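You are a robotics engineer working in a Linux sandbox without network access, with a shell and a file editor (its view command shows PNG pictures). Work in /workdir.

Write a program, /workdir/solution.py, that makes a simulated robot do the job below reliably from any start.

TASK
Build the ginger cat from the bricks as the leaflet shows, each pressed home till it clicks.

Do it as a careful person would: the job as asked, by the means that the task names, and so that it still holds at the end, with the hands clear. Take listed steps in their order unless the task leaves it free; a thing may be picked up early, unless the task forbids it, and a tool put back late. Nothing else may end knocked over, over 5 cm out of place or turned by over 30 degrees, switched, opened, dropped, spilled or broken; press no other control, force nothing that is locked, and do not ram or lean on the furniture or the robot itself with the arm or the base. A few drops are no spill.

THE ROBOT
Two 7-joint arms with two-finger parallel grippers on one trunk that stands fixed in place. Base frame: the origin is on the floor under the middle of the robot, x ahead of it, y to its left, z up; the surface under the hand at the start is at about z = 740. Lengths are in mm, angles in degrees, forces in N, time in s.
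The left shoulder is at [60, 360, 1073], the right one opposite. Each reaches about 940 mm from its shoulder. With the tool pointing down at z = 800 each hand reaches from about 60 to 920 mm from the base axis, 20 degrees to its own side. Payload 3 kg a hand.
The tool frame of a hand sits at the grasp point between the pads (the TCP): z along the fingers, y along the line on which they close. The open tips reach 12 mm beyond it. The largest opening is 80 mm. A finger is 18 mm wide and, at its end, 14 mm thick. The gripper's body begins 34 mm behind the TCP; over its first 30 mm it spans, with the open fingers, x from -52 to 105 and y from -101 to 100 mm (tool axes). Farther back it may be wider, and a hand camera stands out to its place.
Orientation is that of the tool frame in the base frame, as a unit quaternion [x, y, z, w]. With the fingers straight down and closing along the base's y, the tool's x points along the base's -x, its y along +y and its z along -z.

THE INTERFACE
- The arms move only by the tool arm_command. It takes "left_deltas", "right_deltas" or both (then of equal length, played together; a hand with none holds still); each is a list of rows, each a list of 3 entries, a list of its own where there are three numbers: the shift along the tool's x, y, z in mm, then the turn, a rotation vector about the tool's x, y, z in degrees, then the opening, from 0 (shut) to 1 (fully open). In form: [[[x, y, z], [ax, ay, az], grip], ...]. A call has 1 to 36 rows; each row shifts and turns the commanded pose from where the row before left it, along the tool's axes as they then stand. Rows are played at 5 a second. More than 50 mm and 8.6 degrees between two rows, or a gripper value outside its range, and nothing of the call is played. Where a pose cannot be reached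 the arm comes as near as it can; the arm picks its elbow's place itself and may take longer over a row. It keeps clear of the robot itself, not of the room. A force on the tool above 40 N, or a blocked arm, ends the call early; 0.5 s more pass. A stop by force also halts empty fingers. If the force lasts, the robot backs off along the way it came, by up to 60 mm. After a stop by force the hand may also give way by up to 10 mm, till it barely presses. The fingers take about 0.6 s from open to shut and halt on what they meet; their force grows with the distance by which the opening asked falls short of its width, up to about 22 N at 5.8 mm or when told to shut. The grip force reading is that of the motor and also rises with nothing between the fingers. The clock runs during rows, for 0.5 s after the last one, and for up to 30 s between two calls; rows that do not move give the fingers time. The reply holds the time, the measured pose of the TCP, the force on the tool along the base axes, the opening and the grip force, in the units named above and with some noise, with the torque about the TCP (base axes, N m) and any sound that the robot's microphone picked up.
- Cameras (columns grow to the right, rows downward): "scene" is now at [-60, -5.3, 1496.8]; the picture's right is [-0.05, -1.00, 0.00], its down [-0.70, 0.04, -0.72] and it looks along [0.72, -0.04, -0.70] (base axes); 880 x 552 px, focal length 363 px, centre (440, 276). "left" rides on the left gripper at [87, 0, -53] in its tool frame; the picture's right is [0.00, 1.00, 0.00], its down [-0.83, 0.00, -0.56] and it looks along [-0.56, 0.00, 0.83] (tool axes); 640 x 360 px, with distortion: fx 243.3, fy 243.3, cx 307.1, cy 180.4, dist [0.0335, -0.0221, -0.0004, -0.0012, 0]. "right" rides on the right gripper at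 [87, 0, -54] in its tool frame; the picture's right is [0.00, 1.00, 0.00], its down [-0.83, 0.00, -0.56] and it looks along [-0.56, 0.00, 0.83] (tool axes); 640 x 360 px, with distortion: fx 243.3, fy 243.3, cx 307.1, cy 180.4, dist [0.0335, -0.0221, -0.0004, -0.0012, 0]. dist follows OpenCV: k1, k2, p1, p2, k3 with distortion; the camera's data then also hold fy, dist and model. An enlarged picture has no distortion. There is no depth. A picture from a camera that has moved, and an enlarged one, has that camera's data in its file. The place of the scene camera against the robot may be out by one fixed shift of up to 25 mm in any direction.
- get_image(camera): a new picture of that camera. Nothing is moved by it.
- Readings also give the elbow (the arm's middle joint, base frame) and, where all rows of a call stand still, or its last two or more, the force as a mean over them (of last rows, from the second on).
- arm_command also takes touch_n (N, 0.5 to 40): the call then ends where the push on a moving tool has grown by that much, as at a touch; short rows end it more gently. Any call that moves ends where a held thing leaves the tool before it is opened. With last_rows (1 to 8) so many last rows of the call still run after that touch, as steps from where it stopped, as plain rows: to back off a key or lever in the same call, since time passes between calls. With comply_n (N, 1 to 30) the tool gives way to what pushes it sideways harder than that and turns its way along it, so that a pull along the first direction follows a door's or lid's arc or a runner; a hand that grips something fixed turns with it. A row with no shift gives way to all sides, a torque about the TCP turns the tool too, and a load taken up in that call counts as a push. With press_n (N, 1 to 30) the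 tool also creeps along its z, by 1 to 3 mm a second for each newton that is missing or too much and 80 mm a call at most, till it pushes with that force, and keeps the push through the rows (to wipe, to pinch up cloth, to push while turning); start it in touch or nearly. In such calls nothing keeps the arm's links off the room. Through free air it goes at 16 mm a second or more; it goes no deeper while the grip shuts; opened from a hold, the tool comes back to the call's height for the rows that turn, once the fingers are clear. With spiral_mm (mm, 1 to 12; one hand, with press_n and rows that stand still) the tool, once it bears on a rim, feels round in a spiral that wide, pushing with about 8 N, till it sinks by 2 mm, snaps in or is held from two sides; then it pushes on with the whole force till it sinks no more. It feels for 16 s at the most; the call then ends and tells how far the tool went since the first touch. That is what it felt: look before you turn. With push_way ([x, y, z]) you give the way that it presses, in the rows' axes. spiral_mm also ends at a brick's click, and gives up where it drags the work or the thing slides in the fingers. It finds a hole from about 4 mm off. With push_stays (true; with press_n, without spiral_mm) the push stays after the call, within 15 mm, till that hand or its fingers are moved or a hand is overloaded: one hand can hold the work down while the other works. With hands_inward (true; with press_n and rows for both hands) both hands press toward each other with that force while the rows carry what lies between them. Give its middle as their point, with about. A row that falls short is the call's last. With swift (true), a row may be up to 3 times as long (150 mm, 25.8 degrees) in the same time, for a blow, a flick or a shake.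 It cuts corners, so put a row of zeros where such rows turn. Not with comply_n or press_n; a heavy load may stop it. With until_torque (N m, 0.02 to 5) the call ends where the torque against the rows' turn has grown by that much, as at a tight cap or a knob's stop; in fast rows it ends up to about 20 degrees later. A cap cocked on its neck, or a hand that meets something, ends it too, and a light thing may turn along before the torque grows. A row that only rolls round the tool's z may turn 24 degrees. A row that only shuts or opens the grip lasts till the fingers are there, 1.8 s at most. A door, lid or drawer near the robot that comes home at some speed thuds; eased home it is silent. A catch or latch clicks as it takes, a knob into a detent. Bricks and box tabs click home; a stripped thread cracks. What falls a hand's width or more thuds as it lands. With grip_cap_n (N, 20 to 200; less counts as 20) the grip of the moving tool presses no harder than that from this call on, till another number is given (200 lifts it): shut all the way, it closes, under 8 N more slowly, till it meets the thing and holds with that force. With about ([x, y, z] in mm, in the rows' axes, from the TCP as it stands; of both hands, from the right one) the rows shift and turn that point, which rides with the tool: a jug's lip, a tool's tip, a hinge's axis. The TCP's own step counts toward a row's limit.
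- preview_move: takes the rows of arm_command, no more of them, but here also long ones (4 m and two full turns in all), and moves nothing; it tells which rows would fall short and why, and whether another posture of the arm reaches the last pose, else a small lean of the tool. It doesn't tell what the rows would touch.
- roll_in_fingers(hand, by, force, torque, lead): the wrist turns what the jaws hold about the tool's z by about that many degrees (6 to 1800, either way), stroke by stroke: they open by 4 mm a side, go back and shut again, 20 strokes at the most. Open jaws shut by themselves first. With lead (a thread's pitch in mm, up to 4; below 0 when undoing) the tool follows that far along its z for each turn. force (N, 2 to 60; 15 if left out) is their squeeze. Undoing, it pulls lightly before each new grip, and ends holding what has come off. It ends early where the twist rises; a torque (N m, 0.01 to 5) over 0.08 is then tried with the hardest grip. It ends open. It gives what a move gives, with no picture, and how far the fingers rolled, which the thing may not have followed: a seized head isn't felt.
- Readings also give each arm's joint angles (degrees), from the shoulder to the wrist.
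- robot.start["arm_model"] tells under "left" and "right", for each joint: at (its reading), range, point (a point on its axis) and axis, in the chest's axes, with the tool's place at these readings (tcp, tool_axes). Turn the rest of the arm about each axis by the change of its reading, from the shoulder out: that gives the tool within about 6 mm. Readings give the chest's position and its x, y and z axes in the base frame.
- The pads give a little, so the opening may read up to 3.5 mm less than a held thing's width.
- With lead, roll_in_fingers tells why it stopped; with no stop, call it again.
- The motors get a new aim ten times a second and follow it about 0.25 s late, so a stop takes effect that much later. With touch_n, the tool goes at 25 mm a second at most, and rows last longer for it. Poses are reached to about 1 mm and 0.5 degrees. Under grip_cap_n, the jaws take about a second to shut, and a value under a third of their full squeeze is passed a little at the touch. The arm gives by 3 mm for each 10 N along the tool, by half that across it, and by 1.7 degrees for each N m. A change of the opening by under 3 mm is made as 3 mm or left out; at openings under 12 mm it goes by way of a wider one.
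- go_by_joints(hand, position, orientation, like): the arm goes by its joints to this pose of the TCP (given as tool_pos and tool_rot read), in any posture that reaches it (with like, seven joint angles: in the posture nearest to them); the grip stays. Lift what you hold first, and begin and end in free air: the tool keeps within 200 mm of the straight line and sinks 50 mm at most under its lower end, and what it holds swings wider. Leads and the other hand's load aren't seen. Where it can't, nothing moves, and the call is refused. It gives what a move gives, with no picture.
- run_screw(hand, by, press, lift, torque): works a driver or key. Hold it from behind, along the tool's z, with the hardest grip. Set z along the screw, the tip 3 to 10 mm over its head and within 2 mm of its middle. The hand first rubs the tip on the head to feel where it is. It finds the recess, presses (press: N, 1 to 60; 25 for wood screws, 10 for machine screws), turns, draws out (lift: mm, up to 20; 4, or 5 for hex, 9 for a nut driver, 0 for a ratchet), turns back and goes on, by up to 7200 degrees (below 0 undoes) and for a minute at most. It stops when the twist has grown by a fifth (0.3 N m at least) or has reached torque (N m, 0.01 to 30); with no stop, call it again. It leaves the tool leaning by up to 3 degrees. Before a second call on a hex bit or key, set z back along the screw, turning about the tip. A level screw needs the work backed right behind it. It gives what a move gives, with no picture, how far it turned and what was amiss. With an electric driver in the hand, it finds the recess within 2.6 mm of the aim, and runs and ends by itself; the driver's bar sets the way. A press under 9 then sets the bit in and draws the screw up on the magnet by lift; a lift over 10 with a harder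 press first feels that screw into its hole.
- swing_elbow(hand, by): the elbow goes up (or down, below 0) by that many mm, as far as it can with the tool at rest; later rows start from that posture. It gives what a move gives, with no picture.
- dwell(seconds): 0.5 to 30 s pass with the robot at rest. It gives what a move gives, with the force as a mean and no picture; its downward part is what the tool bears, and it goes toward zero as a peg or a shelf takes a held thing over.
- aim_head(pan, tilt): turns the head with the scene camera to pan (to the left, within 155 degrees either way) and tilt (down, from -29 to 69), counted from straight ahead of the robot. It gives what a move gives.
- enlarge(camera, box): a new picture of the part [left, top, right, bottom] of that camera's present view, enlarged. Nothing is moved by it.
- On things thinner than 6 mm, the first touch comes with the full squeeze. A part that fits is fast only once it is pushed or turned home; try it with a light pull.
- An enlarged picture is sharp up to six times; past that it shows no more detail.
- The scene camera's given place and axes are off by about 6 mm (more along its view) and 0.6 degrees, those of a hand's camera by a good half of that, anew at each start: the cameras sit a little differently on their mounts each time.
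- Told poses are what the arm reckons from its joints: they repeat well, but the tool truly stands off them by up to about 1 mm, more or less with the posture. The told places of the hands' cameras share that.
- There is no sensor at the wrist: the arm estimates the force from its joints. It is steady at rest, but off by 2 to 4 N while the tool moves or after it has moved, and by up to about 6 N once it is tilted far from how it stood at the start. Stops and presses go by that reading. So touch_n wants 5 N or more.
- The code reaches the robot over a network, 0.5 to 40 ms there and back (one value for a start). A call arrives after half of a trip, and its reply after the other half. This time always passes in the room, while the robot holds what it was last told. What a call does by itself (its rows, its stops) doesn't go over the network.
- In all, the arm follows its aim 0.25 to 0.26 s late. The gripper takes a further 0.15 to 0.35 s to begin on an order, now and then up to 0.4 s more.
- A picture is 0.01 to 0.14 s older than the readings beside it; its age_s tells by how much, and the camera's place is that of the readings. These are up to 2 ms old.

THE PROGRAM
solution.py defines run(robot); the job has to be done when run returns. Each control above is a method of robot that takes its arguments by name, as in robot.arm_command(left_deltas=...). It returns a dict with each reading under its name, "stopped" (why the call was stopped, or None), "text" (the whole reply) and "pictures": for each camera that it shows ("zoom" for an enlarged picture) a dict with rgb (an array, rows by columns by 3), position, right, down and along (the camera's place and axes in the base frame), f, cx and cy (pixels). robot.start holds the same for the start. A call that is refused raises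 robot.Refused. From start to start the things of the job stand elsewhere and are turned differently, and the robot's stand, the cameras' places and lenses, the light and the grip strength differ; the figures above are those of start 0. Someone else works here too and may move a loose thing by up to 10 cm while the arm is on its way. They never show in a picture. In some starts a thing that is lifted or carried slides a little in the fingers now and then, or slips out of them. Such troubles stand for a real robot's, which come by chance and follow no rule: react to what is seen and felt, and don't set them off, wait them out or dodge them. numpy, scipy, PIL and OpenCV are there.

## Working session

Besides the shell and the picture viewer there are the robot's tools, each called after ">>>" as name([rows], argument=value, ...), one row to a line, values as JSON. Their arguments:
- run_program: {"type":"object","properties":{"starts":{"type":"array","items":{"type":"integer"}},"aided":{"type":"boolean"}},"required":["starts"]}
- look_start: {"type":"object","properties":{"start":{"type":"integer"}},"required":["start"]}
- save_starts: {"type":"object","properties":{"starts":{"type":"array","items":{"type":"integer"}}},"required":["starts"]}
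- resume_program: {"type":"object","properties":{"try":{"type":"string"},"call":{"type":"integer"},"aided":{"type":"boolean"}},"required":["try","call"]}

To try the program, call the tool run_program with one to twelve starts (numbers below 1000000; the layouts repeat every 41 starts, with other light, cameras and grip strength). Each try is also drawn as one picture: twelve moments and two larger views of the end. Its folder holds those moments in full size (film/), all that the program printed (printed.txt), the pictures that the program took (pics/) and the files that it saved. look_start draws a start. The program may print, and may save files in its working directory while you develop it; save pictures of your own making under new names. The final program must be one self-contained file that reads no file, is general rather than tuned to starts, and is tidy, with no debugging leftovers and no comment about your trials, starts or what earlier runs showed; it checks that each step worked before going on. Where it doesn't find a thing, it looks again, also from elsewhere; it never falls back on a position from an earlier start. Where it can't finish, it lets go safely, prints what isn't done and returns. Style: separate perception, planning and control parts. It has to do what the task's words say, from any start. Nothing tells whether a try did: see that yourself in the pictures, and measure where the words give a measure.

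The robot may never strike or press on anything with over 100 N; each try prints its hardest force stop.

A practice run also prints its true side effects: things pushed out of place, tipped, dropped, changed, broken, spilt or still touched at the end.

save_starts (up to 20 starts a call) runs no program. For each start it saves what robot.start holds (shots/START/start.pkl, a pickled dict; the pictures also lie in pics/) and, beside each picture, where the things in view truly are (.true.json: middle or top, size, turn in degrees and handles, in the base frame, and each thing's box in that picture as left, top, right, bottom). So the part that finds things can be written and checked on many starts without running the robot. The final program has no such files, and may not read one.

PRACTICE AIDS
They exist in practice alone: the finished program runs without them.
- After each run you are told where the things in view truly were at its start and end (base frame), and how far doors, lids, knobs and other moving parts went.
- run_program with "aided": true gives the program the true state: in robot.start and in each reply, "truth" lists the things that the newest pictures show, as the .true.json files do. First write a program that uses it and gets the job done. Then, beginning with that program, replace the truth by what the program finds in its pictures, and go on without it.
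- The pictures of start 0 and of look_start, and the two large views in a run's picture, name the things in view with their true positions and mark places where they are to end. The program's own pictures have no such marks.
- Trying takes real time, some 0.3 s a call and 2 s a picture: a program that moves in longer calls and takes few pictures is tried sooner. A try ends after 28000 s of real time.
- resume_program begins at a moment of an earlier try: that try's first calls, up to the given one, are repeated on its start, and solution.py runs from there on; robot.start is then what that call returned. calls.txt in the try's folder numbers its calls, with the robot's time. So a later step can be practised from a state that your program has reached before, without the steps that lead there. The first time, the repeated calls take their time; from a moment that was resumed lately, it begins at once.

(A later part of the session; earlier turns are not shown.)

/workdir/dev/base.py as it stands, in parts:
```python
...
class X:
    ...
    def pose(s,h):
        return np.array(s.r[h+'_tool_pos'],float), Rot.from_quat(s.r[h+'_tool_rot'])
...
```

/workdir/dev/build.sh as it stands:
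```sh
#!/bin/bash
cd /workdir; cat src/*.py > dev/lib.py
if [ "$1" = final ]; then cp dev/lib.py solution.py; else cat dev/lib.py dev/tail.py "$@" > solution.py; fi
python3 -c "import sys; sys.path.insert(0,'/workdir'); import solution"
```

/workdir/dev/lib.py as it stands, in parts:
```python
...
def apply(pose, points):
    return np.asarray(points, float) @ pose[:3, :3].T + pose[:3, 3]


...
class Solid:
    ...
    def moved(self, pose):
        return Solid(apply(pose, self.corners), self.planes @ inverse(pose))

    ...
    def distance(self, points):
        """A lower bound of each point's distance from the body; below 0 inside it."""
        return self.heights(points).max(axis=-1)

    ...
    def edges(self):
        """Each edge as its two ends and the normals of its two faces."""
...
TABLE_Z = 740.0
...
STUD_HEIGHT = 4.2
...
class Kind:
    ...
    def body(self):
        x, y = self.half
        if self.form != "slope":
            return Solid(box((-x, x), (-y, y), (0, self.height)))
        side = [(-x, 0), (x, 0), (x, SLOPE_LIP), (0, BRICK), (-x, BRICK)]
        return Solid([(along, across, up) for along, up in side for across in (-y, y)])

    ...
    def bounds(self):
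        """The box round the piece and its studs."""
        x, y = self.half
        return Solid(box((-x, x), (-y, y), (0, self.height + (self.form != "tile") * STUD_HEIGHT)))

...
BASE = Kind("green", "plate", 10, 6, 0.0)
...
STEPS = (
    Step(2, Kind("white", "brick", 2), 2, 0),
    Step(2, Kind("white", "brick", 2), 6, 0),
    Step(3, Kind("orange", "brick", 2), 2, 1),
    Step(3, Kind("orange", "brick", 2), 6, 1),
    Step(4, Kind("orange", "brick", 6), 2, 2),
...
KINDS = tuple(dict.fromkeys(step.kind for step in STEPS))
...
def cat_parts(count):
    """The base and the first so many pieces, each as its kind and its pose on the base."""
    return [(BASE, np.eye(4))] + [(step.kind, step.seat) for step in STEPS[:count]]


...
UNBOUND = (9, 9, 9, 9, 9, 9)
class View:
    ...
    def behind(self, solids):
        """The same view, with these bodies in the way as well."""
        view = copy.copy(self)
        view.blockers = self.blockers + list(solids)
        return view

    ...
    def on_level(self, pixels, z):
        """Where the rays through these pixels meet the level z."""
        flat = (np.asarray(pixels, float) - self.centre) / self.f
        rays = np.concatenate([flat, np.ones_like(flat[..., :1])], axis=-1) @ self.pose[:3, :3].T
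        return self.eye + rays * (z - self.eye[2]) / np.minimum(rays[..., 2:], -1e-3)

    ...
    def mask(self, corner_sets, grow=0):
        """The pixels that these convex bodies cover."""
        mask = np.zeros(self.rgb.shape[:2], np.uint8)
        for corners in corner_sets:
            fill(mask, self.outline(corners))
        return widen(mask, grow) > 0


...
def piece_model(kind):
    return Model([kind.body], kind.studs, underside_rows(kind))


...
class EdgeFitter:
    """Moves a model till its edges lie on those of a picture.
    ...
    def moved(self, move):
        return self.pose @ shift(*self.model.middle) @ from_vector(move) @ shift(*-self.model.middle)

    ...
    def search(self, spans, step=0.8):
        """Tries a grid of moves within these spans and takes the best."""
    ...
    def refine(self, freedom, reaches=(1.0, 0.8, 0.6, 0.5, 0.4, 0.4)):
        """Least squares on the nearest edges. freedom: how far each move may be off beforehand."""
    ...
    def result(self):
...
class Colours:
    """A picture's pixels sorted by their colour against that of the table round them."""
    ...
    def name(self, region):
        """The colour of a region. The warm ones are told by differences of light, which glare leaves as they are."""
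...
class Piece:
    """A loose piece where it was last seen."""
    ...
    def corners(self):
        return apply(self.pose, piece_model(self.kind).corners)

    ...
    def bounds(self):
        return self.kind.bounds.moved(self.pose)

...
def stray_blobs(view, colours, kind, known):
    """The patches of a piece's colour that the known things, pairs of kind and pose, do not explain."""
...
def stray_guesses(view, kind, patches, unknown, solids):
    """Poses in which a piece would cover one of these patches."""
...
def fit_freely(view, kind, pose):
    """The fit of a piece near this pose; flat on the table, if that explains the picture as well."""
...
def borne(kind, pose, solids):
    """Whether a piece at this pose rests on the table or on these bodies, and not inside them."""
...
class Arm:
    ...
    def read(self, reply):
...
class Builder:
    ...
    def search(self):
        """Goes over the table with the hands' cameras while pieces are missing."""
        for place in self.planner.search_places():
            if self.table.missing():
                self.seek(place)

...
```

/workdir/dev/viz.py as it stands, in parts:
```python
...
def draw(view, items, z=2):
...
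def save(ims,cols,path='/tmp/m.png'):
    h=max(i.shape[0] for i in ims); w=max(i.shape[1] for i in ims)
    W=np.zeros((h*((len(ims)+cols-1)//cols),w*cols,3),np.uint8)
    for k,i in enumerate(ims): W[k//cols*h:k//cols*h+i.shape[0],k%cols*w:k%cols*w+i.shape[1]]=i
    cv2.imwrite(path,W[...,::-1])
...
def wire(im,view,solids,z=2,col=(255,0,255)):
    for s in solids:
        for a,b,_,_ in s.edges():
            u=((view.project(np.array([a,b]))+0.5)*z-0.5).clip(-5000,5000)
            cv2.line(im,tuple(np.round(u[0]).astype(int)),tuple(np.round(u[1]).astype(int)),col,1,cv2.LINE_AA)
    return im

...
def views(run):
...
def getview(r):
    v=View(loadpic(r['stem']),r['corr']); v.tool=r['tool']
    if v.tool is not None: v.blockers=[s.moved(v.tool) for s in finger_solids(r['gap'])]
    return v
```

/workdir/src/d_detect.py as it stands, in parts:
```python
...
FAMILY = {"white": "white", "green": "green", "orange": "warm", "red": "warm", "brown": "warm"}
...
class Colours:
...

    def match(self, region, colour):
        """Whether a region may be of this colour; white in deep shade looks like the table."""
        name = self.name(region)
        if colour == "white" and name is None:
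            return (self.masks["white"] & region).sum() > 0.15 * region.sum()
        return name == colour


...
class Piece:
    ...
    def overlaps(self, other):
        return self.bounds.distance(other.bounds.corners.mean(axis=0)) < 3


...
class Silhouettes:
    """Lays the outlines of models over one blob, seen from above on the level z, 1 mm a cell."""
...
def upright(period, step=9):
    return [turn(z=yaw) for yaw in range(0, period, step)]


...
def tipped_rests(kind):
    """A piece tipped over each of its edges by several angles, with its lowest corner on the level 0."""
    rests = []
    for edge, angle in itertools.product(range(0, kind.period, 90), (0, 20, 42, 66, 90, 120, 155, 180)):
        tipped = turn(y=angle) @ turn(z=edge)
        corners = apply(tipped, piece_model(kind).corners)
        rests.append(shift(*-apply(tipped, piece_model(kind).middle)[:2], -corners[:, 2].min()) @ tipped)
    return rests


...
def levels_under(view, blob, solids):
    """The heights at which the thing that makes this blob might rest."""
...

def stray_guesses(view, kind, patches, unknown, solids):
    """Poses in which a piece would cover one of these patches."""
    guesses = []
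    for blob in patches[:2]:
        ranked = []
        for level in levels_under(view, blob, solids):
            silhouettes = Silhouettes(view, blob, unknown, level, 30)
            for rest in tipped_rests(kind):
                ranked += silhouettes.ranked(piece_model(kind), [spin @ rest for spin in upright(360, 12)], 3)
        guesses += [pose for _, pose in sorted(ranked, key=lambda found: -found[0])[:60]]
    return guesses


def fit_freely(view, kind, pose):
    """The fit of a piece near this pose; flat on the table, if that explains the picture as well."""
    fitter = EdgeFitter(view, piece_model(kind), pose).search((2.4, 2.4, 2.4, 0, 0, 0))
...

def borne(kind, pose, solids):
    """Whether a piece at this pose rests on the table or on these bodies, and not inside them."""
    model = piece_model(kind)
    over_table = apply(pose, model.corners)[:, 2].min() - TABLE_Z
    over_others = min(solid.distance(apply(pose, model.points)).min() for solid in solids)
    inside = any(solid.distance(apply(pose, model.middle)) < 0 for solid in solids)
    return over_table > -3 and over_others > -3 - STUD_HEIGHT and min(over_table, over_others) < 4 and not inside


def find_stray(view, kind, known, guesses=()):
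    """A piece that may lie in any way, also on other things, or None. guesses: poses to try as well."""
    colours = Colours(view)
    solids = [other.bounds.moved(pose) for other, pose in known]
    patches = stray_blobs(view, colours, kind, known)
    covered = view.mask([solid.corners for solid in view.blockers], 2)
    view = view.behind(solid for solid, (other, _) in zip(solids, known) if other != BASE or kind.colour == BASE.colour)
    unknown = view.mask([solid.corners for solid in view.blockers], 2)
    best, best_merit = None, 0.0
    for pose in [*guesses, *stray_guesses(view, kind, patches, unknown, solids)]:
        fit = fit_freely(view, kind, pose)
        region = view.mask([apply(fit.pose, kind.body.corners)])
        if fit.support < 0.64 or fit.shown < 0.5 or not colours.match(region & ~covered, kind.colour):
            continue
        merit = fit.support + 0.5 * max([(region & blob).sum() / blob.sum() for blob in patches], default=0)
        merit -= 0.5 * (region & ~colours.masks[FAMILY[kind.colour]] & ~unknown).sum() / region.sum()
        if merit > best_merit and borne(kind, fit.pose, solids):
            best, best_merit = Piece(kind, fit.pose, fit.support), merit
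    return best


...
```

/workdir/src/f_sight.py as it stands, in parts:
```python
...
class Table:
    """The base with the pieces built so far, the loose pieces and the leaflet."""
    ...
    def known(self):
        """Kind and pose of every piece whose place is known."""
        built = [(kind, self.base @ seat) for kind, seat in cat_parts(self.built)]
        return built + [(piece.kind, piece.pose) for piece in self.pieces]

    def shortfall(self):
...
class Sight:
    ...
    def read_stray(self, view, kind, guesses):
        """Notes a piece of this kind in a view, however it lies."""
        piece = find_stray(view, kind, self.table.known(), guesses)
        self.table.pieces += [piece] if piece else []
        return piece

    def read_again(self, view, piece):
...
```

```bash
cd /workdir; cat dev/show.py; cat dev/viz.py; cat dev/t21.py; ls runs | tail -12; cat dev/x9.py
```

```text
import sys; sys.path.insert(0,'/workdir/dev')
from viz import *
V=views(sys.argv[1]); ims=[]
for n in sys.argv[2:]:
    im=getview(V[int(n)]).rgb.astype(np.uint8); im=cv2.resize(im,(427,240),interpolation=cv2.INTER_AREA)
    cv2.putText(im,n,(5,20),0,0.6,(255,255,0),2); ims.append(im)
save(ims,3)
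import cv2, numpy as np, pickle
from lib import *
np.set_printoptions(precision=2, suppress=True, linewidth=200)
def draw(view, items, z=2):
    im=cv2.resize(view.rgb.astype(np.uint8),None,fx=z,fy=z,interpolation=cv2.INTER_CUBIC)
    for model,pose,*label in items:
        F=EdgeFitter(view,model,pose)
        for u in view.project(apply(pose,model.points[F.index])):
            cv2.circle(im,tuple(np.round(((u+0.5)*z-0.5)*16).astype(int)),12,(0,255,255),-1,cv2.LINE_AA,4)
        if label:
            u=view.project(pose[:3,3])*z; cv2.putText(im,label[0],(int(u[0])-40,int(u[1])+30),0,0.45,(0,0,255),1,cv2.LINE_AA)
    return im
def save(ims,cols,path='/tmp/m.png'):
    h=max(i.shape[0] for i in ims); w=max(i.shape[1] for i in ims)
    W=np.zeros((h*((len(ims)+cols-1)//cols),w*cols,3),np.uint8)
    for k,i in enumerate(ims): W[k//cols*h:k//cols*h+i.shape[0],k%cols*w:k%cols*w+i.shape[1]]=i
    cv2.imwrite(path,W[...,::-1])
def load(i): return pickle.load(open(f'/workdir/data/{i}.pkl','rb'))
import json
from PIL import Image
def loadpic(stem):
    p=json.load(open(stem+'.json')); p['rgb']=np.array(Image.open(stem+'.png').convert('RGB')); return p
def tool_pose(r,h):
    P=shift(*r[h+'_tool_pos']); P[:3,:3]=Rotation.from_quat(r[h+'_tool_rot']).as_matrix(); return P
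def wire(im,view,solids,z=2,col=(255,0,255)):
    for s in solids:
        for a,b,_,_ in s.edges():
            u=((view.project(np.array([a,b]))+0.5)*z-0.5).clip(-5000,5000)
            cv2.line(im,tuple(np.round(u[0]).astype(int)),tuple(np.round(u[1]).astype(int)),col,1,cv2.LINE_AA)
    return im

def cat_corners(pose,count): return [k.bounds.moved(pose@s).corners for k,s in cat_parts(count)]
import glob
def views(run):
    d=glob.glob(f'/workdir/runs/{run}*')[0]; recs=[]
    with open(d+'/views.pkl','rb') as f:
        while True:
            try: recs.append(pickle.load(f))
            except EOFError: break
    files=sorted(glob.glob(d+'/pics/*zoom.png'),key=lambda p:int(p.split('/')[-1].split('_')[0]))
    out={}
    for r,f in zip(recs,files):
        r['stem']=f[:-4]; out[r['n']]=r
    return out
def getview(r):
    v=View(loadpic(r['stem']),r['corr']); v.tool=r['tool']
    if v.tool is not None: v.blockers=[s.moved(v.tool) for s in finger_solids(r['gap'])]
    return v
import sys,time; sys.path.insert(0,'/workdir/dev')
from viz import *
V=views('021_start5')
for n,ki,guess in [(56,0,0),(59,0,1),(71,0,0),(75,0,1),(88,0,0),(91,1,0),(94,0,1),(106,0,0),(109,0,1),(118,0,0),(121,0,1),(126,0,1)]:
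    r=V[n]; v=getview(r); k=KINDS[ki]
    ps=[Piece(KINDS[i],p) for i,p in r['pieces']]
    g=[p.pose for p in ps if not p.standing and p.kind==k][:1] if guess else []
    known=[(kk,r['base']@s) for kk,s in cat_parts(r['built'])]+[(p.kind,p.pose) for p in ps if p.standing]
    t=time.time(); p=find_stray(v,k,known,g)
    print(n,k,p and (apply(p.pose,piece_model(k).middle),p.pose[2,:3],round(p.support,2)),'%.1fs'%(time.time()-t))
021_start4
021_start5
021_start6
022_start2
023_start1
023_start3
023_start7
023_start8
024_start11
024_start13
024_start14
024_start9

def _tip(b, piece, rng):
    global letting_go
    keep, well = letting_go, Planner.lies_well
    pitch, up = rng.choice([58, 69, 80]), rng.uniform(68, 85)
    letting_go = lambda kind, grasp: Release(shift(z=TABLE_Z + up) @ DOWN @ turn(y=pitch), 0, 0)
    Planner.lies_well = lambda *a: True
    ground = b.planner.spots
    b.planner.spots = ground[b.planner.ground.distance(ground) < -75]
    try:
        of = partial(plain_grasps, pitches=(-26, -15) if piece.standing else (-34, -26, -15))
        if not b.planner.carry(piece, of):
            of = plain_grasps; pitch = 90
        move = b.planner.carry(piece, of)
        if move:
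            move = b.planner.carry(b.come_over(move.piece, move.grasp), of)
        if not move: return False
        log('TIP', _fmt(move)); b.take(move)
        arm = b.arms[move.grasp.side]
        b.travel(arm.side, shift(z=20) @ move.end); arm.glide([move.end]); arm.grip(move.grasp.opening); b.carrying = None; arm.move([shift(z=40) @ arm.aim])
    finally:
        letting_go, Planner.lies_well, b.planner.spots = keep, well, ground
    b.seek((move.end @ move.grasp.hold)[:3, 3])
    return True
def _right(b):
    pending, trouble = bool(b.table.missing()), None
    for n in range(8):
        if not pending and not b.table.missing() and all(p.standing for p in b.table.pieces): return n
        try:
            b.recover(getattr(trouble, 'place', None)) if pending else b.advance()
            pending, trouble = bool(b.table.missing()), None
        except b.errors as e:
            trouble, pending = e, True
    return -1
def _run(robot):
    b = Builder(robot); b.get_bearings()
    rng = np.random.default_rng(int(abs(b.table.base[1, 3]) * 1000))
    for i in list(rng.permutation([8, 9, 17]))[:2] + [18, 4] + list(rng.permutation([7, 0, 10]))[:1]:
        kind = STEPS[i].kind
        try:
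            for again in range(3):
                piece = min((p for p in b.table.pieces if p.kind == kind), key=lambda p: (p.standing, remoteness(p.pose)), default=None)
                if piece is None or again and (tilt_of(piece.pose) > 120 or not piece.standing and rng.random() < 0.5): break
                if not _tip(b, piece, rng): break
        except b.errors as e:
            log('tip failed', e); b.recover(getattr(e, 'place', None))
        state = [round(tilt_of(p.pose)) for p in b.table.pieces if not p.standing], [str(k) for k in b.table.missing()]
        checkpoint(b, 'tipped %d' % i)
        n = _right(b); print(kind, state, n); log('RESULT', kind, state, n)
        if n < 0: break
    b.finish()
```

```bash
cd /workdir; cat dev/tail.py; cat dev/brief.sh; cat dev/sum.sh
```

```text
# ---- development logging (not in the final program)
import time as _time, pickle as _pickle, traceback as _tb, os as _os
np.set_printoptions(precision=2, suppress=True, linewidth=220)
_LOG = []
_N = [0]
def log(*a):
    with open('log.txt', 'a') as f:
        print('[%d]' % _N[0], *a, file=f)
class _Spy:
    def __init__(s, robot):
        s._r = robot; s.start = robot.start; s.Refused = robot.Refused; s.last = robot.start
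    def __getattr__(s, name):
        fn = getattr(s._r, name)
        def call(**kw):
            try: r = fn(**kw)
            except s.Refused as e:
                log('REFUSED', name, e); raise
            _N[0] += 1; s.last = r
            if name == 'arm_command':
                h = 'left' if 'left_deltas' in kw else 'right'
                T = shift(*r[h + '_tool_pos']); T[:3, :3] = Rotation.from_quat(r[h + '_tool_rot']).as_matrix()
                log('   cmd', h[0], len(kw[h + '_deltas']), 't%.0f' % r['clock'], tool_numbers(T, h), 'F', r.get(h + '_mean force', r[h + '_force']), 'o', r[h + '_opening'], r[h + '_grip_force'],
                    {k: v for k, v in kw.items() if 'deltas' not in k} or '', r.get('stopped') or '', r.get('heard') or '', 'J', [round(x) for x in r[h + '_joint angles']])
            elif name in ('swing_elbow', 'go_by_joints'):
                h = kw['hand']; log('   ', name, h, 't%.0f' % r['clock'], r[h + '_tool_pos'], 'elbow', r[h + '_elbow'], r.get('stopped') or '', 'J', [round(x) for x in r[h + '_joint angles']])
            return r
        return call
def _fmt(x):
    if isinstance(x, np.ndarray) and x.shape == (4, 4): return str(np.r_[x[:3, 3], yaw_of(x), x[2, :2] * 57.3])
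    if isinstance(x, Piece): return '<%s %s %.2f>' % (x.kind, _fmt(x.pose), x.support)
    if isinstance(x, Fit): return '<fit %s sup %.2f shown %.2f>' % (_fmt(x.pose), x.support, x.shown)
    if isinstance(x, Step): return 'step%d %s' % (STEPS.index(x), x.kind)
    if isinstance(x, Grasp): return '<grasp %s %s open %s cost %.1f>' % (x.side, tool_numbers(x.tool, x.side), x.opening, x.cost)
    if isinstance(x, Move): return '<%s %s %s end %s>' % (x.action, _fmt(x.piece), _fmt(x.grasp), None if x.end is None else tool_numbers(x.end, x.grasp.side))
    if isinstance(x, (list, tuple)): return '[' + ', '.join(map(_fmt, x)) + ']'
    if isinstance(x, View): return 'view'
    return str(x)
def _trace(cls, *names, result=False):
    for name in names:
        def make(fn, name):
            def w(self, *a, **k):
                if not result: log(name, *map(_fmt, a))
                r = fn(self, *a, **k)
                if result: log(' ', name, '->', _fmt(r))
                return r
            return w
        if hasattr(cls, name): setattr(cls, name, make(getattr(cls, name), name))
_trace(Builder, 'add', 'carry', 'set_down', 'push', 'seek', 'recover', 'empty_hand', 'press_on_top', 'seat', 'mend')
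_trace(Sight, 'look_at_piece', 'stands_proud', 'read_stray', result=True)
_trace(Arm, 'press', 'reaches', result=True)
_read_hold = Sight.read_hold
def _rh(view, kind, hold):
    r = _read_hold(view, kind, hold); log('  read_hold', 'slid', to_vector(inverse(hold) @ r.pose), 'sup %.2f shown %.2f' % (r.support, r.shown)); return r
Sight.read_hold = staticmethod(_rh)
_follow = Sight.follow_base
def _fb(self, name):
    b = self.table.base; _follow(self, name); log('  follow_base', name, to_vector(inverse(b) @ self.table.base))
Sight.follow_base = _fb
_seat = Sight.look_at_seat
def _look_at_seat(self, step, hold):
    b = self.table.base
    hold = _seat(self, step, hold)
    with open('seats.pkl', 'ab') as f: _pickle.dump(dict(n=_N[0], step=STEPS.index(step), hold=hold, base=self.table.base), f)
    log('  seat hold', _fmt(hold), 'base moved', to_vector(inverse(b) @ self.table.base), 'rel', to_vector(inverse(self.table.base @ step.seat) @ self.arms['right'].pose @ hold))
    return hold
Sight.look_at_seat = _look_at_seat
_solve = solve_camera
def solve_camera(*a):
    r = _solve(*a); log('  camera', len(a[0]), to_vector(r[0]), _fmt(r[1]), '%.2f' % r[2]); return r
_survey = Sight.survey
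def _surv(self):
    _survey(self); log('survey', len(self.table.pieces), 'leaflet', _fmt(self.table.leaflet), '\n    ' + '\n    '.join(map(_fmt, self.table.pieces)))
Sight.survey = _surv
_enl = Sight.enlarge
def _enlarge(self, name, pixels):
    v = _enl(self, name, pixels)
    with open('views.pkl', 'ab') as f:
        _pickle.dump(dict(n=_N[0], name=name, corr=self.corrections[name], tool=v.tool, gap=self.arms[name].gap if name in self.arms else 0, base=self.table.base, built=self.table.built,
                          leaflet=self.table.leaflet, pieces=[(KINDS.index(p.kind), p.pose) for p in self.table.pieces]), f)
    return v
Sight.enlarge = _enlarge
_Trouble_init = Trouble.__init__
def _ti(self, *a):
    _Trouble_init(self, *a); log('TROUBLE', *a)
Trouble.__init__ = _ti
import io as _io, base64 as _b64, zlib as _zlib
class _P(_pickle.Pickler):
    def persistent_id(s, o):
        if isinstance(o, _Spy): return 'robot'
        if isinstance(o, type) and o.__name__ == 'Refused': return 'Refused'
        if isinstance(o, type) and globals().get(o.__name__) is o and o.__name__ not in ('Rotation', 'ConvexHull'): return o.__name__
def checkpoint(builder, label, **extra):
    b = _io.BytesIO(); _P(b).dump((builder, extra))
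    with open('states.pkl', 'ab') as f: _pickle.dump((_N[0], label, _zlib.compress(b.getvalue())), f)
    log('CHECKPOINT', label)
def _restore(blob, robot):
    class U(_pickle.Unpickler):
        def persistent_load(s, i): return robot if i == 'robot' else robot.Refused if i == 'Refused' else globals()[i]
    return U(_io.BytesIO(_zlib.decompress(blob))).load()
_advance = Builder.advance
def _adv(self):
    checkpoint(self, 'advance %d' % self.table.built); return _advance(self)
Builder.advance = _adv
_STATE = None
def _entry(builder, **extra):
    t = builder.build(); builder.finish(); print('built', builder.table.built, builder.doubts, t)
_run = run
def run(robot):
    try:
        if _STATE:
            _N[0] = _STATE[0]; builder, extra = _restore(_b64.b64decode(_STATE[1]), _Spy(robot)); _entry(builder, **extra)
        else: _run(_Spy(robot))
    except Exception as e:
        log(_tb.format_exc()); print('EXC', repr(e))
_play = Arm.play
def _pl(self, poses, **o):
    r = _play(self, poses, **o); e = to_vector(inverse(poses[-1]) @ self.pose)
    log('      err', self.pose[:3, 3] - poses[-1][:3, 3], e[3:]); return r
Arm.play = _pl
#!/bin/bash
d=$(ls -d /workdir/runs/$1* | head -1)
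grep -v "      err" $d/log.txt | awk -F'[][]' -v a=${2:-0} -v b=${3:-99999} '$2>=a && $2<=b' | grep -v "^    <\|reaches\|camera\|CHECKPOINT adv\|set_down <\|read_stray -> None\|swing_elbow" | awk '!/cmd/ || /thud|force|block|pop|short|stopp|left the|slip/' | sed -E 's/ +/ /g; s/ J \[.*//; s/([0-9][0-9])\.[0-9]*/\1/g; s/\[ /[/g' | cut -c1-${4:-200}
#!/bin/bash
# compact view of a run's log
d=$(ls -d /workdir/runs/$1* | head -1)
awk '/      err/{next} / seat step/{p=1; f=""; next} /cmd/{ if(p){ match($0,/F \[[^]]*\]/); s=substr($0,RSTART+3,RLENGTH-4); n=split(s,a,","); match($0,/\[ *[0-9.]+ +[-0-9.]+ +[0-9.]+/); split(substr($0,RSTART+1,RLENGTH-1),b," "); f=f sprintf(" %.0f@%s",a[3],b[3]); if($0~/click/) f=f "*"; } else if ($0~/stop|click|thud/) print; next} {if(p){print "      forces" f; p=0}} /CHECK|camera|^    </{next} {print}' $d/log.txt | sed -E 's/ +/ /g; s/ J \[.*//' | cut -c1-${2:-190}
```

```bash
cd /workdir; dev/brief.sh 024_start9 100 135 220; python3 - <<'E'
import sys; sys.path.insert(0,'dev')
from viz import *
V=views('024_start9'); print([n for n in V if 105<n<135])
V=views('024_start13'); print([n for n in V if 105<n<165])
E
```

```text
[101] seek [662 -399 746]
[103] RESULT orange 2x2 tile ([90], []) 1
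[106] look_at_piece -> <orange 2x2 slope [791 -389 740 73 0. 0. ] 0.79>
[106] TIP <carry <orange 2x2 slope [791 -389 740 73 0. 0. ] 0.79> <grasp right [793 -384 755 73 14 -4.22] open 44 cost 14> end [707 -336 813 73 -66 19]>
[115] seek [703 -351 817]
[119] read_stray -> <orange 2x2 slope [718 -268 752 110 7.43 42] 0.72>
[119] CHECKPOINT tipped 18
[121] look_at_piece -> None
[121] TROUBLE the orange 2x2 slope is no longer there [718 -268 752]
[121] recover [718 -268 752]
[121] seek [718 -268 752]
[106, 118, 119, 121, 123, 124, 125, 127, 128, 129, 130, 132, 133, 134]
[107, 112, 124, 125, 126, 129, 130, 131, 134, 135, 136, 139, 150, 151, 153, 154, 155, 156, 158, 159, 160, 161, 163, 164]
```

```bash
cd /workdir; python3 dev/show.py 024_start9 118 119 121 123 124 125 127 128 129
```

```text
(no output)
```

View /tmp/m.png

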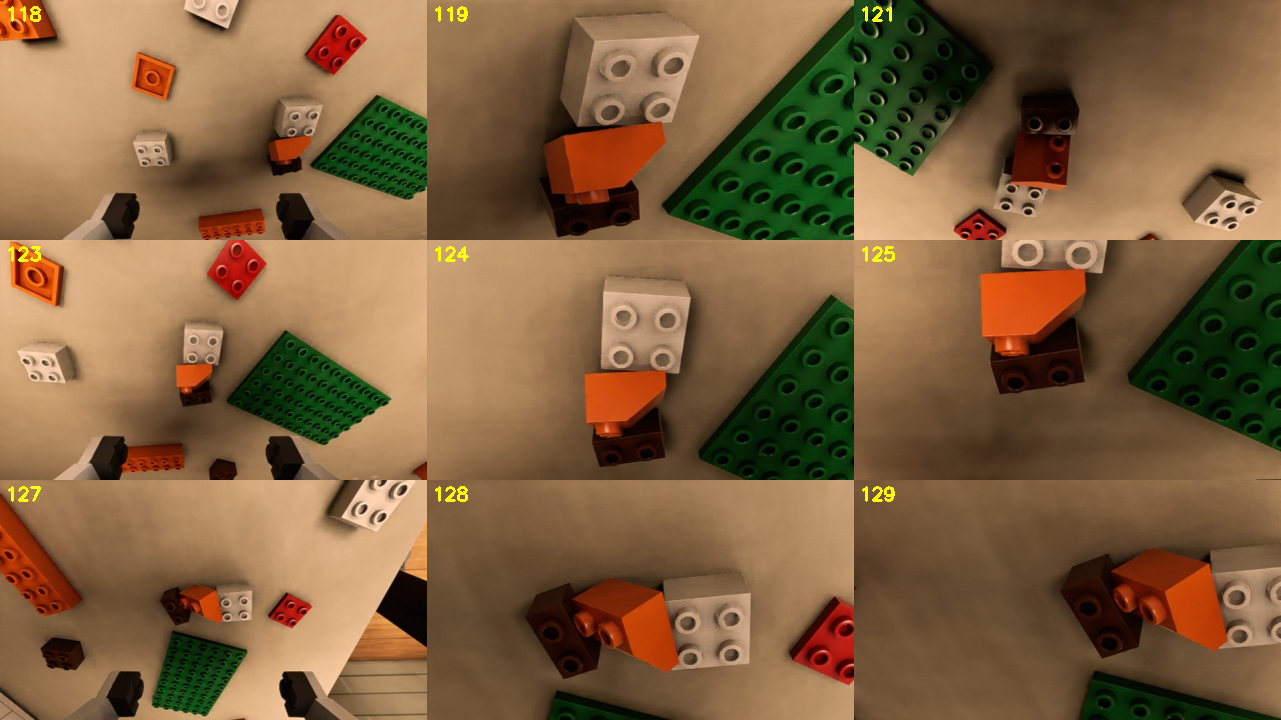

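```bash
cd /workdir; dev/build.sh; cat > dev/t27.py <<'E'
import sys,time; sys.path.insert(0,'/workdir/dev')
from viz import *
import lib
run=sys.argv[1]; V=views(run); k=STEPS[int(sys.argv[2])].kind
ims=[]
for n in map(int,sys.argv[3:]):
    r=V[n]; v=getview(r)
    ps=[Piece(KINDS[i],p) for i,p in r['pieces']]
    g=[p.pose for p in ps if not p.standing and p.kind==k][:1]
    known=[(kk,r['base']@s) for kk,s in cat_parts(r['built'])]+[(p.kind,p.pose) for p in ps if p.standing or p.kind!=k]
    colours=Colours(v); solids=[o.bounds.moved(p) for o,p in known]
    patches=stray_blobs(v,colours,k,known)
    covered=v.mask([s.corners for s in v.blockers],2)
    v2=v.behind(s for s,(o,_) in zip(solids,known) if o!=BASE)
    unknown=v2.mask([s.corners for s in v2.blockers],2)
    fits=[fit_freely(v2,k,p) for p in [*g,*stray_guesses(v2,k,patches,unknown,solids)]]
    fits.sort(key=lambda f:-f.support*min(f.shown,0.5))
    print(n,'patches',[b.sum() for b in patches])
    for f in fits[:3]:
        region=v.mask([apply(f.pose,k.body.corners)])
        print('   ',apply(f.pose,piece_model(k).middle),f.pose[2,:3],'sup %.2f shown %.2f'%(f.support,f.shown),colours.name(region&~covered),borne(k,f.pose,solids))
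    im=draw(v2,[(piece_model(k),fits[0].pose)] if fits else [],1); wire(im,v,[s for s in solids if np.linalg.norm(s.corners.mean(0)-v.on_level(v.size/2,750))<90],1); ims.append(im)
save(ims,2)
E
OMP_NUM_THREADS=1 python3 dev/t27.py 024_start9 18 119 121 124 128
```

```text
119 patches [np.int64(6471)]
    [ 729.33 -269.61  760.1 ] [-0.    0.74  0.67] sup 0.89 shown 0.93 orange False
    [ 726.86 -266.64  760.58] [0.13 0.74 0.66] sup 0.72 shown 0.91 orange True
    [ 713.85 -280.81  782.28] [0.07 0.69 0.72] sup 0.53 shown 1.00 orange True
121 patches [np.int64(4952)]
    [ 729.76 -269.42  759.49] [0.01 0.75 0.66] sup 0.66 shown 0.72 brown False
    [ 729.8  -269.4   759.55] [0.01 0.75 0.66] sup 0.64 shown 0.66 brown False
    [ 720.43 -274.07  758.14] [-0.76  0.1   0.64] sup 0.63 shown 0.88 brown True
124 patches [np.int64(4362)]
    [ 727.3  -270.67  756.44] [-0.03  0.9   0.43] sup 0.91 shown 1.00 orange False
    [ 727.33 -270.36  756.49] [-0.02  0.9   0.44] sup 0.91 shown 1.00 orange False
    [ 729.93 -269.37  760.14] [0.   0.74 0.67] sup 0.58 shown 0.74 orange False
128 patches [np.int64(10208), np.int64(2084)]
    [ 729.84 -269.64  759.88] [0.   0.74 0.68] sup 0.78 shown 0.78 orange False
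    [ 755.7  -263.7   743.88] [-0.88 -0.09 -0.46] sup 0.69 shown 0.80 brown False
    [ 722.44 -272.98  760.  ] [-0.05 -0.84 -0.53] sup 0.52 shown 0.87 orange False
```

View /tmp/m.png

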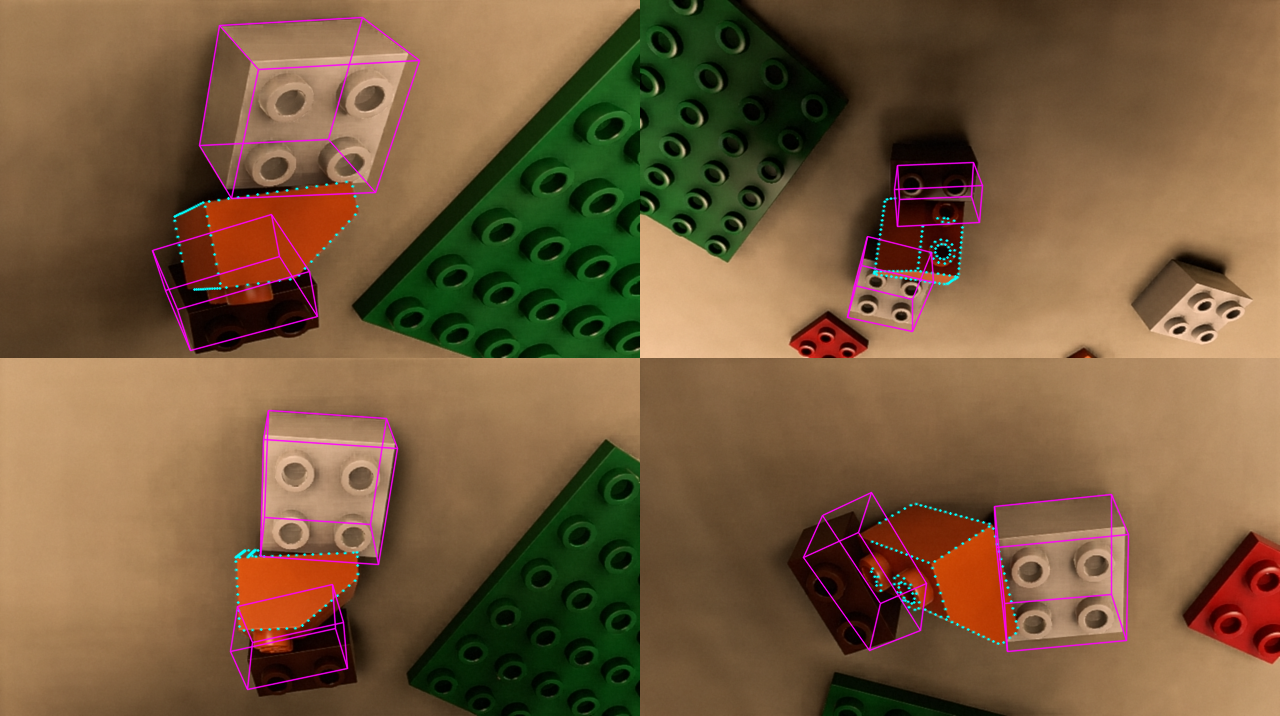

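```bash
cd /workdir; dev/brief.sh 024_start13 105 152 220; python3 dev/show.py 024_start13 112 124 125 126 129 130 135 139 150
```

```text
[105] seek [691 -325 819]
[107] CHECKPOINT tipped 9
[107] RESULT orange 2x2 tile ([], []) 0
[112] look_at_piece -> <orange 2x2 slope [696 209 740 78 -0. -0. ] 0.82>
[112] TIP <carry <orange 2x2 slope [696 209 740 78 -0. -0. ] 0.82> <grasp left [696 208 755 78 14 -3.04] open 44 cost 10> end [678 94 814 78 -56 11]>
[121] seek [675 80 809]
[139] look_at_piece -> <orange 2x2 slope [729 -492 740 65 0. 0. ] 0.82>
[139] TIP <carry <orange 2x2 slope [729 -492 740 65 0. 0. ] 0.82> <grasp right [730 -492 755 155 6.26 13] open 44 cost 10> end [660 -310 817 125 -56 -39 ]>
[148] seek [669 -323 814]
```

View /tmp/m.png

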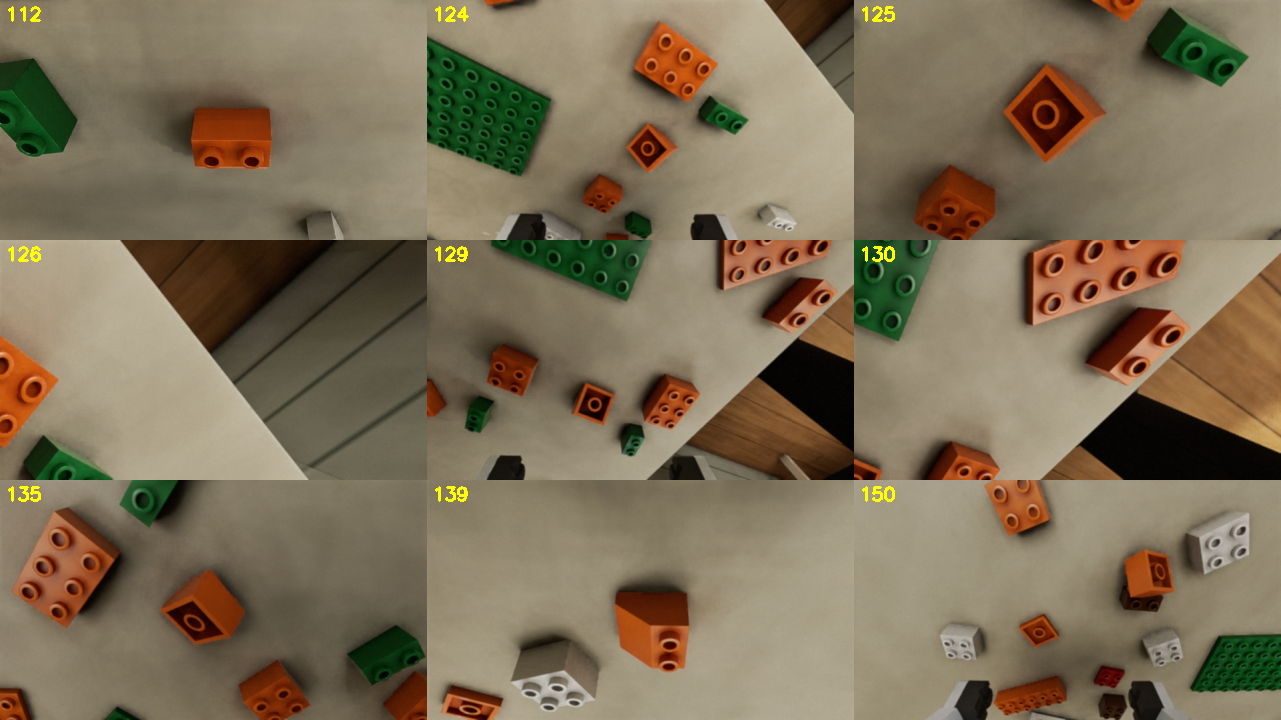

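```bash
cd /workdir; OMP_NUM_THREADS=1 python3 dev/t27.py 024_start13 18 125 135 151 154
```

```text
125 patches [np.int64(1090)]
    [669.11 113.06 752.03] [ 0.06 -0.72  0.69] sup 0.36 shown 1.00 orange False
    [669.61 120.51 753.52] [1.   0.02 0.03] sup 0.33 shown 0.83 orange True
    [666.86 109.13 767.57] [0.02 0.74 0.67] sup 0.32 shown 1.00 orange True
135 patches [np.int64(1357)]
    [670.66 110.25 761.89] [-0.06 -0.9   0.44] sup 0.43 shown 1.00 orange True
    [665.67 112.71 754.82] [ 0.02  0.89 -0.46] sup 0.40 shown 1.00 orange True
    [669.97 106.64 760.85] [ 0.03 -0.91  0.41] sup 0.39 shown 1.00 orange True
151 patches [np.int64(10763)]
    [ 631.32 -252.93  753.18] [-0.82 -0.27 -0.51] sup 0.45 shown 0.95 orange True
    [ 632.36 -255.35  753.14] [1.   0.06 0.05] sup 0.38 shown 0.82 orange False
    [ 623.9  -256.67  760.6 ] [ 0.5  -0.01 -0.86] sup 0.34 shown 0.98 orange True
154 patches [np.int64(19074)]
    [ 631.57 -261.95  763.65] [0.76 0.09 0.65] sup 0.46 shown 1.00 orange True
    [ 626.98 -255.19  752.66] [-0.8  -0.05 -0.6 ] sup 0.45 shown 0.95 orange True
    [ 627.85 -257.47  755.53] [-0.79  0.1  -0.6 ] sup 0.39 shown 1.00 orange True
```

View /tmp/m.png

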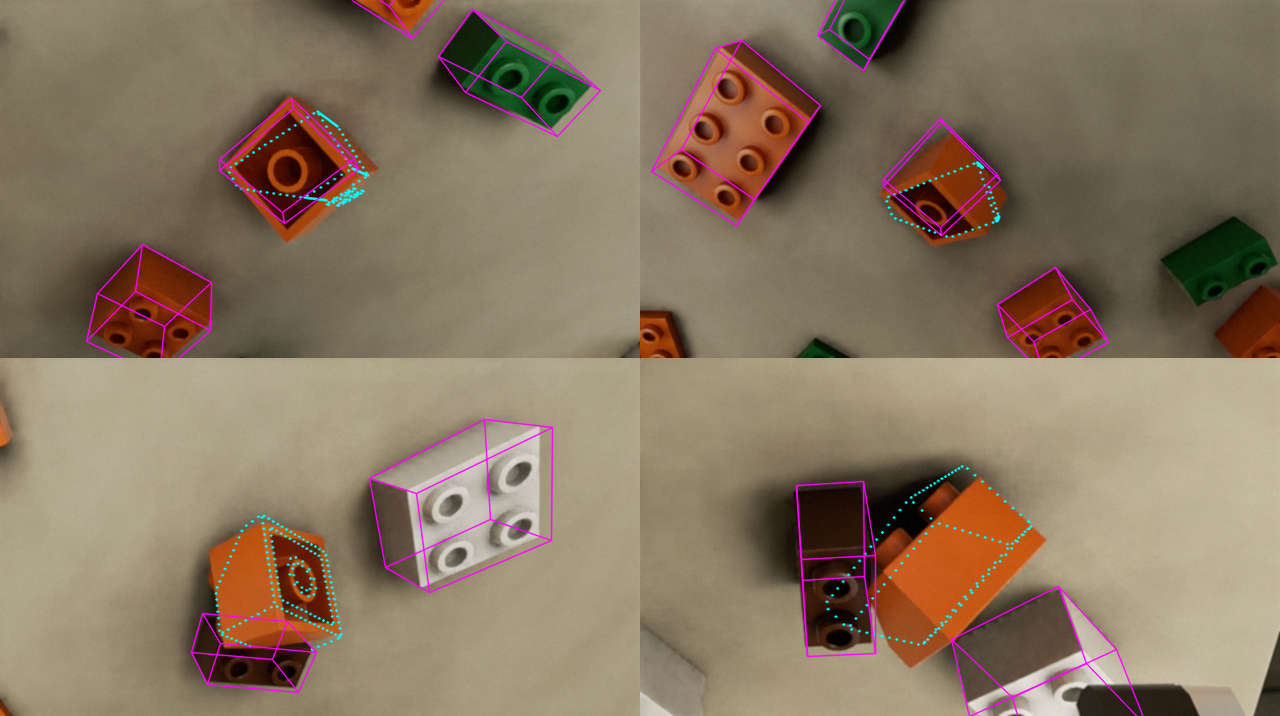

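```bash
cd /workdir; python3 - <<'E'
import re
def sub(path, a, b):
    s=open(path).read(); assert s.count(a)==1,(path,a,s.count(a)); open(path,'w').write(s.replace(a,b))
d='src/d_detect.py'
sub(d,'''    def match(self, region, colour):
        """Whether a region may be of this colour; white in deep shade looks like the table."""
        name = self.name(region)
        if colour == "white" and name is None:
            return (self.masks["white"] & region).sum() > 0.15 * region.sum()
        return name == colour
''','''    def match(self, region, kind):
        """Whether a region may be of a kind's colour. In deep shade white looks like the table, and orange brown."""
        name = self.name(region)
        if (kind.colour, name) == ("white", None):
            return (self.masks["white"] & region).sum() > 0.15 * region.sum()
        if (kind.colour, name) == ("orange", "brown"):
            return replace(kind, colour=name) not in KINDS
        return name == kind.colour
''')
sub(d,'''    """A piece tipped over each of its edges by several angles, with its lowest corner on the level 0."""
    rests = []
    for edge, angle in itertools.product(range(0, kind.period, 90), (0, 20, 42, 66, 90, 120, 155, 180)):
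''','''    """A piece tipped over each of its edges and corners by several angles, with its lowest corner on the level 0."""
    rests = []
    for edge, angle in [(0, 0), (0, 180), *itertools.product(range(0, kind.period, 30), (20, 42, 66, 90, 116, 142, 163))]:
''')
sub(d,'''def stray_guesses(view, kind, patches, unknown, solids):
    """Poses in which a piece would cover one of these patches."""
    guesses = []
    for blob in patches[:2]:
        ranked = []
        for level in levels_under(view, blob, solids):
            silhouettes = Silhouettes(view, blob, unknown, level, 30)
            for rest in tipped_rests(kind):
                ranked += silhouettes.ranked(piece_model(kind), [spin @ rest for spin in upright(360, 12)], 3)
        guesses += [pose for _, pose in sorted(ranked, key=lambda found: -found[0])[:60]]
    return guesses
''','''def stray_guesses(view, kind, patches, unknown, solids):
    """Poses in which a piece would cover one of these patches: picked by outline, then by edges."""
    model, guesses = piece_model(kind), []
    for blob in patches[:2]:
        ranked = []
        for level in levels_under(view, blob, solids):
            silhouettes = Silhouettes(view, blob, unknown, level, 30)
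            for rest in tipped_rests(kind):
                ranked += silhouettes.ranked(model, [spin @ rest for spin in upright(360, 12)], 4)
        ranked.sort(key=lambda found: -found[0])
        fits = [EdgeFitter(view, model, pose).search((2.4, 2.4, 2.4, 0, 0, 0), 1.2).refine(UNBOUND, (2.5, 2, 1.5)).result()
                for _, pose in ranked[:200]]
        guesses += [fit.pose for fit in sorted(fits, key=lambda fit: -fit.support * min(fit.shown, 0.7))[:30]]
    return guesses
''')
sub(d,'''def borne(kind, pose, solids):
    """Whether a piece at this pose rests on the table or on these bodies, and not inside them."""
    model = piece_model(kind)
    over_table = apply(pose, model.corners)[:, 2].min() - TABLE_Z
    over_others = min(solid.distance(apply(pose, model.points)).min() for solid in solids)
    inside = any(solid.distance(apply(pose, model.middle)) < 0 for solid in solids)
    return over_table > -3 and over_others > -3 - STUD_HEIGHT and min(over_table, over_others) < 4 and not inside
''','''def unrest(kind, pose, solids):
    """How far a piece at this pose floats, or sinks into the table or into bodies that it may have nudged."""
    model = piece_model(kind)
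    over_table = apply(pose, model.corners)[:, 2].min() - TABLE_Z
    over_others = min(solid.distance(apply(pose, model.points)).min() for solid in solids)
    inside = any(solid.distance(apply(pose, model.middle)) < 0 for solid in solids)
    return max(-2 * over_table, -over_others - STUD_HEIGHT, min(over_table, over_others), 99 * inside)
''')
sub(d,'''        if fit.support < 0.64 or fit.shown < 0.5 or not colours.match(region & ~covered, kind.colour):
            continue
        merit = fit.support + 0.5 * max([(region & blob).sum() / blob.sum() for blob in patches], default=0)
        merit -= 0.5 * (region & ~colours.masks[FAMILY[kind.colour]] & ~unknown).sum() / region.sum()
        if merit > best_merit and borne(kind, fit.pose, solids):
''','''        merit = fit.support - 0.04 * max(unrest(kind, fit.pose, solids) - 4, 0)
        if merit < 0.64 or fit.shown < 0.5 or not colours.match(region & ~covered, kind):
            continue
        merit += 0.5 * max([(region & blob).sum() / blob.sum() for blob in patches], default=0)
        merit -= 0.5 * (region & ~colours.masks[FAMILY[kind.colour]] & ~unknown).sum() / region.sum()
        if merit > best_merit:
''')
f='src/f_sight.py'
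sub(f,'''        """Kind and pose of every piece whose place is known."""
        built = [(kind, self.base @ seat) for kind, seat in cat_parts(self.built)]
        return built + [(piece.kind, piece.pose) for piece in self.pieces]
''','''        """Kind and pose of every piece that is surely known: of a kind that is one too many, any may be misread."""
        built, shortfall = [(kind, self.base @ seat) for kind, seat in cat_parts(self.built)], self.shortfall()
        return built + [(piece.kind, piece.pose) for piece in self.pieces if shortfall[piece.kind] >= 0]
''')
sub(f,'''        piece = find_stray(view, kind, self.table.known(), guesses)
        self.table.pieces += [piece] if piece else []
        return piece
''','''        table, shortfall = self.table, self.table.shortfall()
        piece = find_stray(view, kind, table.known(), guesses)
        if piece:
            table.pieces = [old for old in table.pieces if shortfall[old.kind] >= 0 or not piece.overlaps(old)] + [piece]
        return piece
''')
E
dev/build.sh
cat > dev/t21.py <<'E'
import sys,time; sys.path.insert(0,'/workdir/dev')
from viz import *
sl=KINDS.index(STEPS[18].kind)
T={'021_start5':[(56,0,0),(59,0,1),(71,0,0),(75,0,1),(88,0,0),(91,1,0),(94,0,1),(106,0,0),(109,0,1),(118,0,0),(121,0,1),(126,0,1)],
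   '024_start9':[(119,sl,0),(121,sl,1),(124,sl,0),(128,sl,0),(133,sl,0)],'024_start13':[(125,sl,0),(135,sl,0),(151,sl,0),(154,sl,0),(159,sl,0)]}
for run in sys.argv[1:] or T:
  V=views(run); ims=[]
  for n,ki,guess in T[run]:
    r=V[n]; v=getview(r); k=KINDS[ki]
    ps=[Piece(KINDS[i],p) for i,p in r['pieces']]
    g=[p.pose for p in ps if not p.standing and p.kind==k][:1] if guess else []
    t=Table(); t.base=r['base']; t.built=r['built']; t.pieces=[p for p in ps if p.standing]
    t0=time.time(); p=find_stray(v,k,t.known(),g)
    print(run,n,k,p and (apply(p.pose,piece_model(k).middle),p.pose[2,:3],round(p.support,2)),'%.1fs'%(time.time()-t0),flush=True)
E
export OMP_NUM_THREADS=1; python3 dev/t21.py 021_start5 > /tmp/a.txt & python3 dev/t21.py 024_start9 024_start13; wait; cat /tmp/a.txt
```

```text
024_start9 119 orange 2x2 slope (array([ 729.33, -269.61,  760.1 ]), array([-0.  ,  0.74,  0.67]), 0.89) 5.7s
024_start9 121 orange 2x2 slope (array([ 729.8 , -269.4 ,  759.55]), array([0.01, 0.75, 0.66]), 0.66) 5.2s
024_start9 124 orange 2x2 slope (array([ 727.32, -270.62,  756.44]), array([-0.03,  0.9 ,  0.43]), 0.91) 5.5s
024_start9 128 orange 2x2 slope (array([ 729.86, -269.64,  759.87]), array([0.  , 0.74, 0.68]), 0.8) 10.2s
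024_start9 133 orange 2x2 slope (array([ 730.03, -269.72,  759.49]), array([-0.  ,  0.74,  0.67]), 0.7) 9.7s
024_start13 125 orange 2x2 slope (array([668.24, 112.26, 747.63]), array([-0.64, -0.01, -0.76]), 0.9) 3.3s
024_start13 135 orange 2x2 slope (array([668.5 , 111.87, 747.68]), array([-0.65, -0.01, -0.76]), 0.88) 2.8s
024_start13 151 orange 2x2 slope (array([ 630.37, -254.2 ,  755.22]), array([-0.47,  0.64, -0.61]), 0.87) 2.6s
024_start13 154 orange 2x2 slope (array([ 630.26, -253.62,  754.87]), array([-0.48,  0.64, -0.6 ]), 0.9) 5.6s
024_start13 159 orange 2x2 slope (array([ 630.52, -254.31,  755.23]), array([-0.47,  0.64, -0.61]), 0.9) 3.0s
021_start5 56 white 2x2 brick (array([ 581.79, -249.2 ,  751.7 ]), array([ 0., -0., -1.]), 0.89) 1.7s
021_start5 59 white 2x2 brick (array([ 581.89, -249.08,  751.7 ]), array([ 0., -0., -1.]), 0.87) 3.5s
021_start5 71 white 2x2 brick (array([ 663.88, -258.03,  751.7 ]), array([-0.,  0., -1.]), 0.9) 1.9s
021_start5 75 white 2x2 brick (array([ 663.23, -257.56,  751.7 ]), array([-0., -0., -1.]), 0.88) 1.7s
021_start5 88 white 2x2 brick (array([ 750.75, -222.07,  751.7 ]), array([ 0.,  0., -1.]), 0.9) 2.1s
021_start5 91 orange 2x2 brick (array([ 771.78, -327.22,  759.84]), array([-0.88,  0.47,  0.01]), 0.9) 2.0s
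021_start5 94 white 2x2 brick (array([ 750.43, -222.37,  751.7 ]), array([ 0., -0., -1.]), 0.93) 1.8s
021_start5 106 white 2x2 brick (array([ 707.18, -232.94,  755.75]), array([-1., -0.,  0.]), 0.77) 1.7s
021_start5 109 white 2x2 brick (array([ 706.75, -233.05,  755.75]), array([-1.,  0.,  0.]), 0.83) 4.4s
021_start5 118 white 2x2 brick (array([ 707.02, -232.9 ,  755.75]), array([-1., -0., -0.]), 0.82) 1.8s
021_start5 121 white 2x2 brick (array([ 706.26, -233.14,  755.75]), array([-1.,  0.,  0.]), 0.8) 4.0s
021_start5 126 white 2x2 brick (array([ 706.54, -232.99,  755.75]), array([-1.,  0., -0.]), 0.8) 3.5s
```

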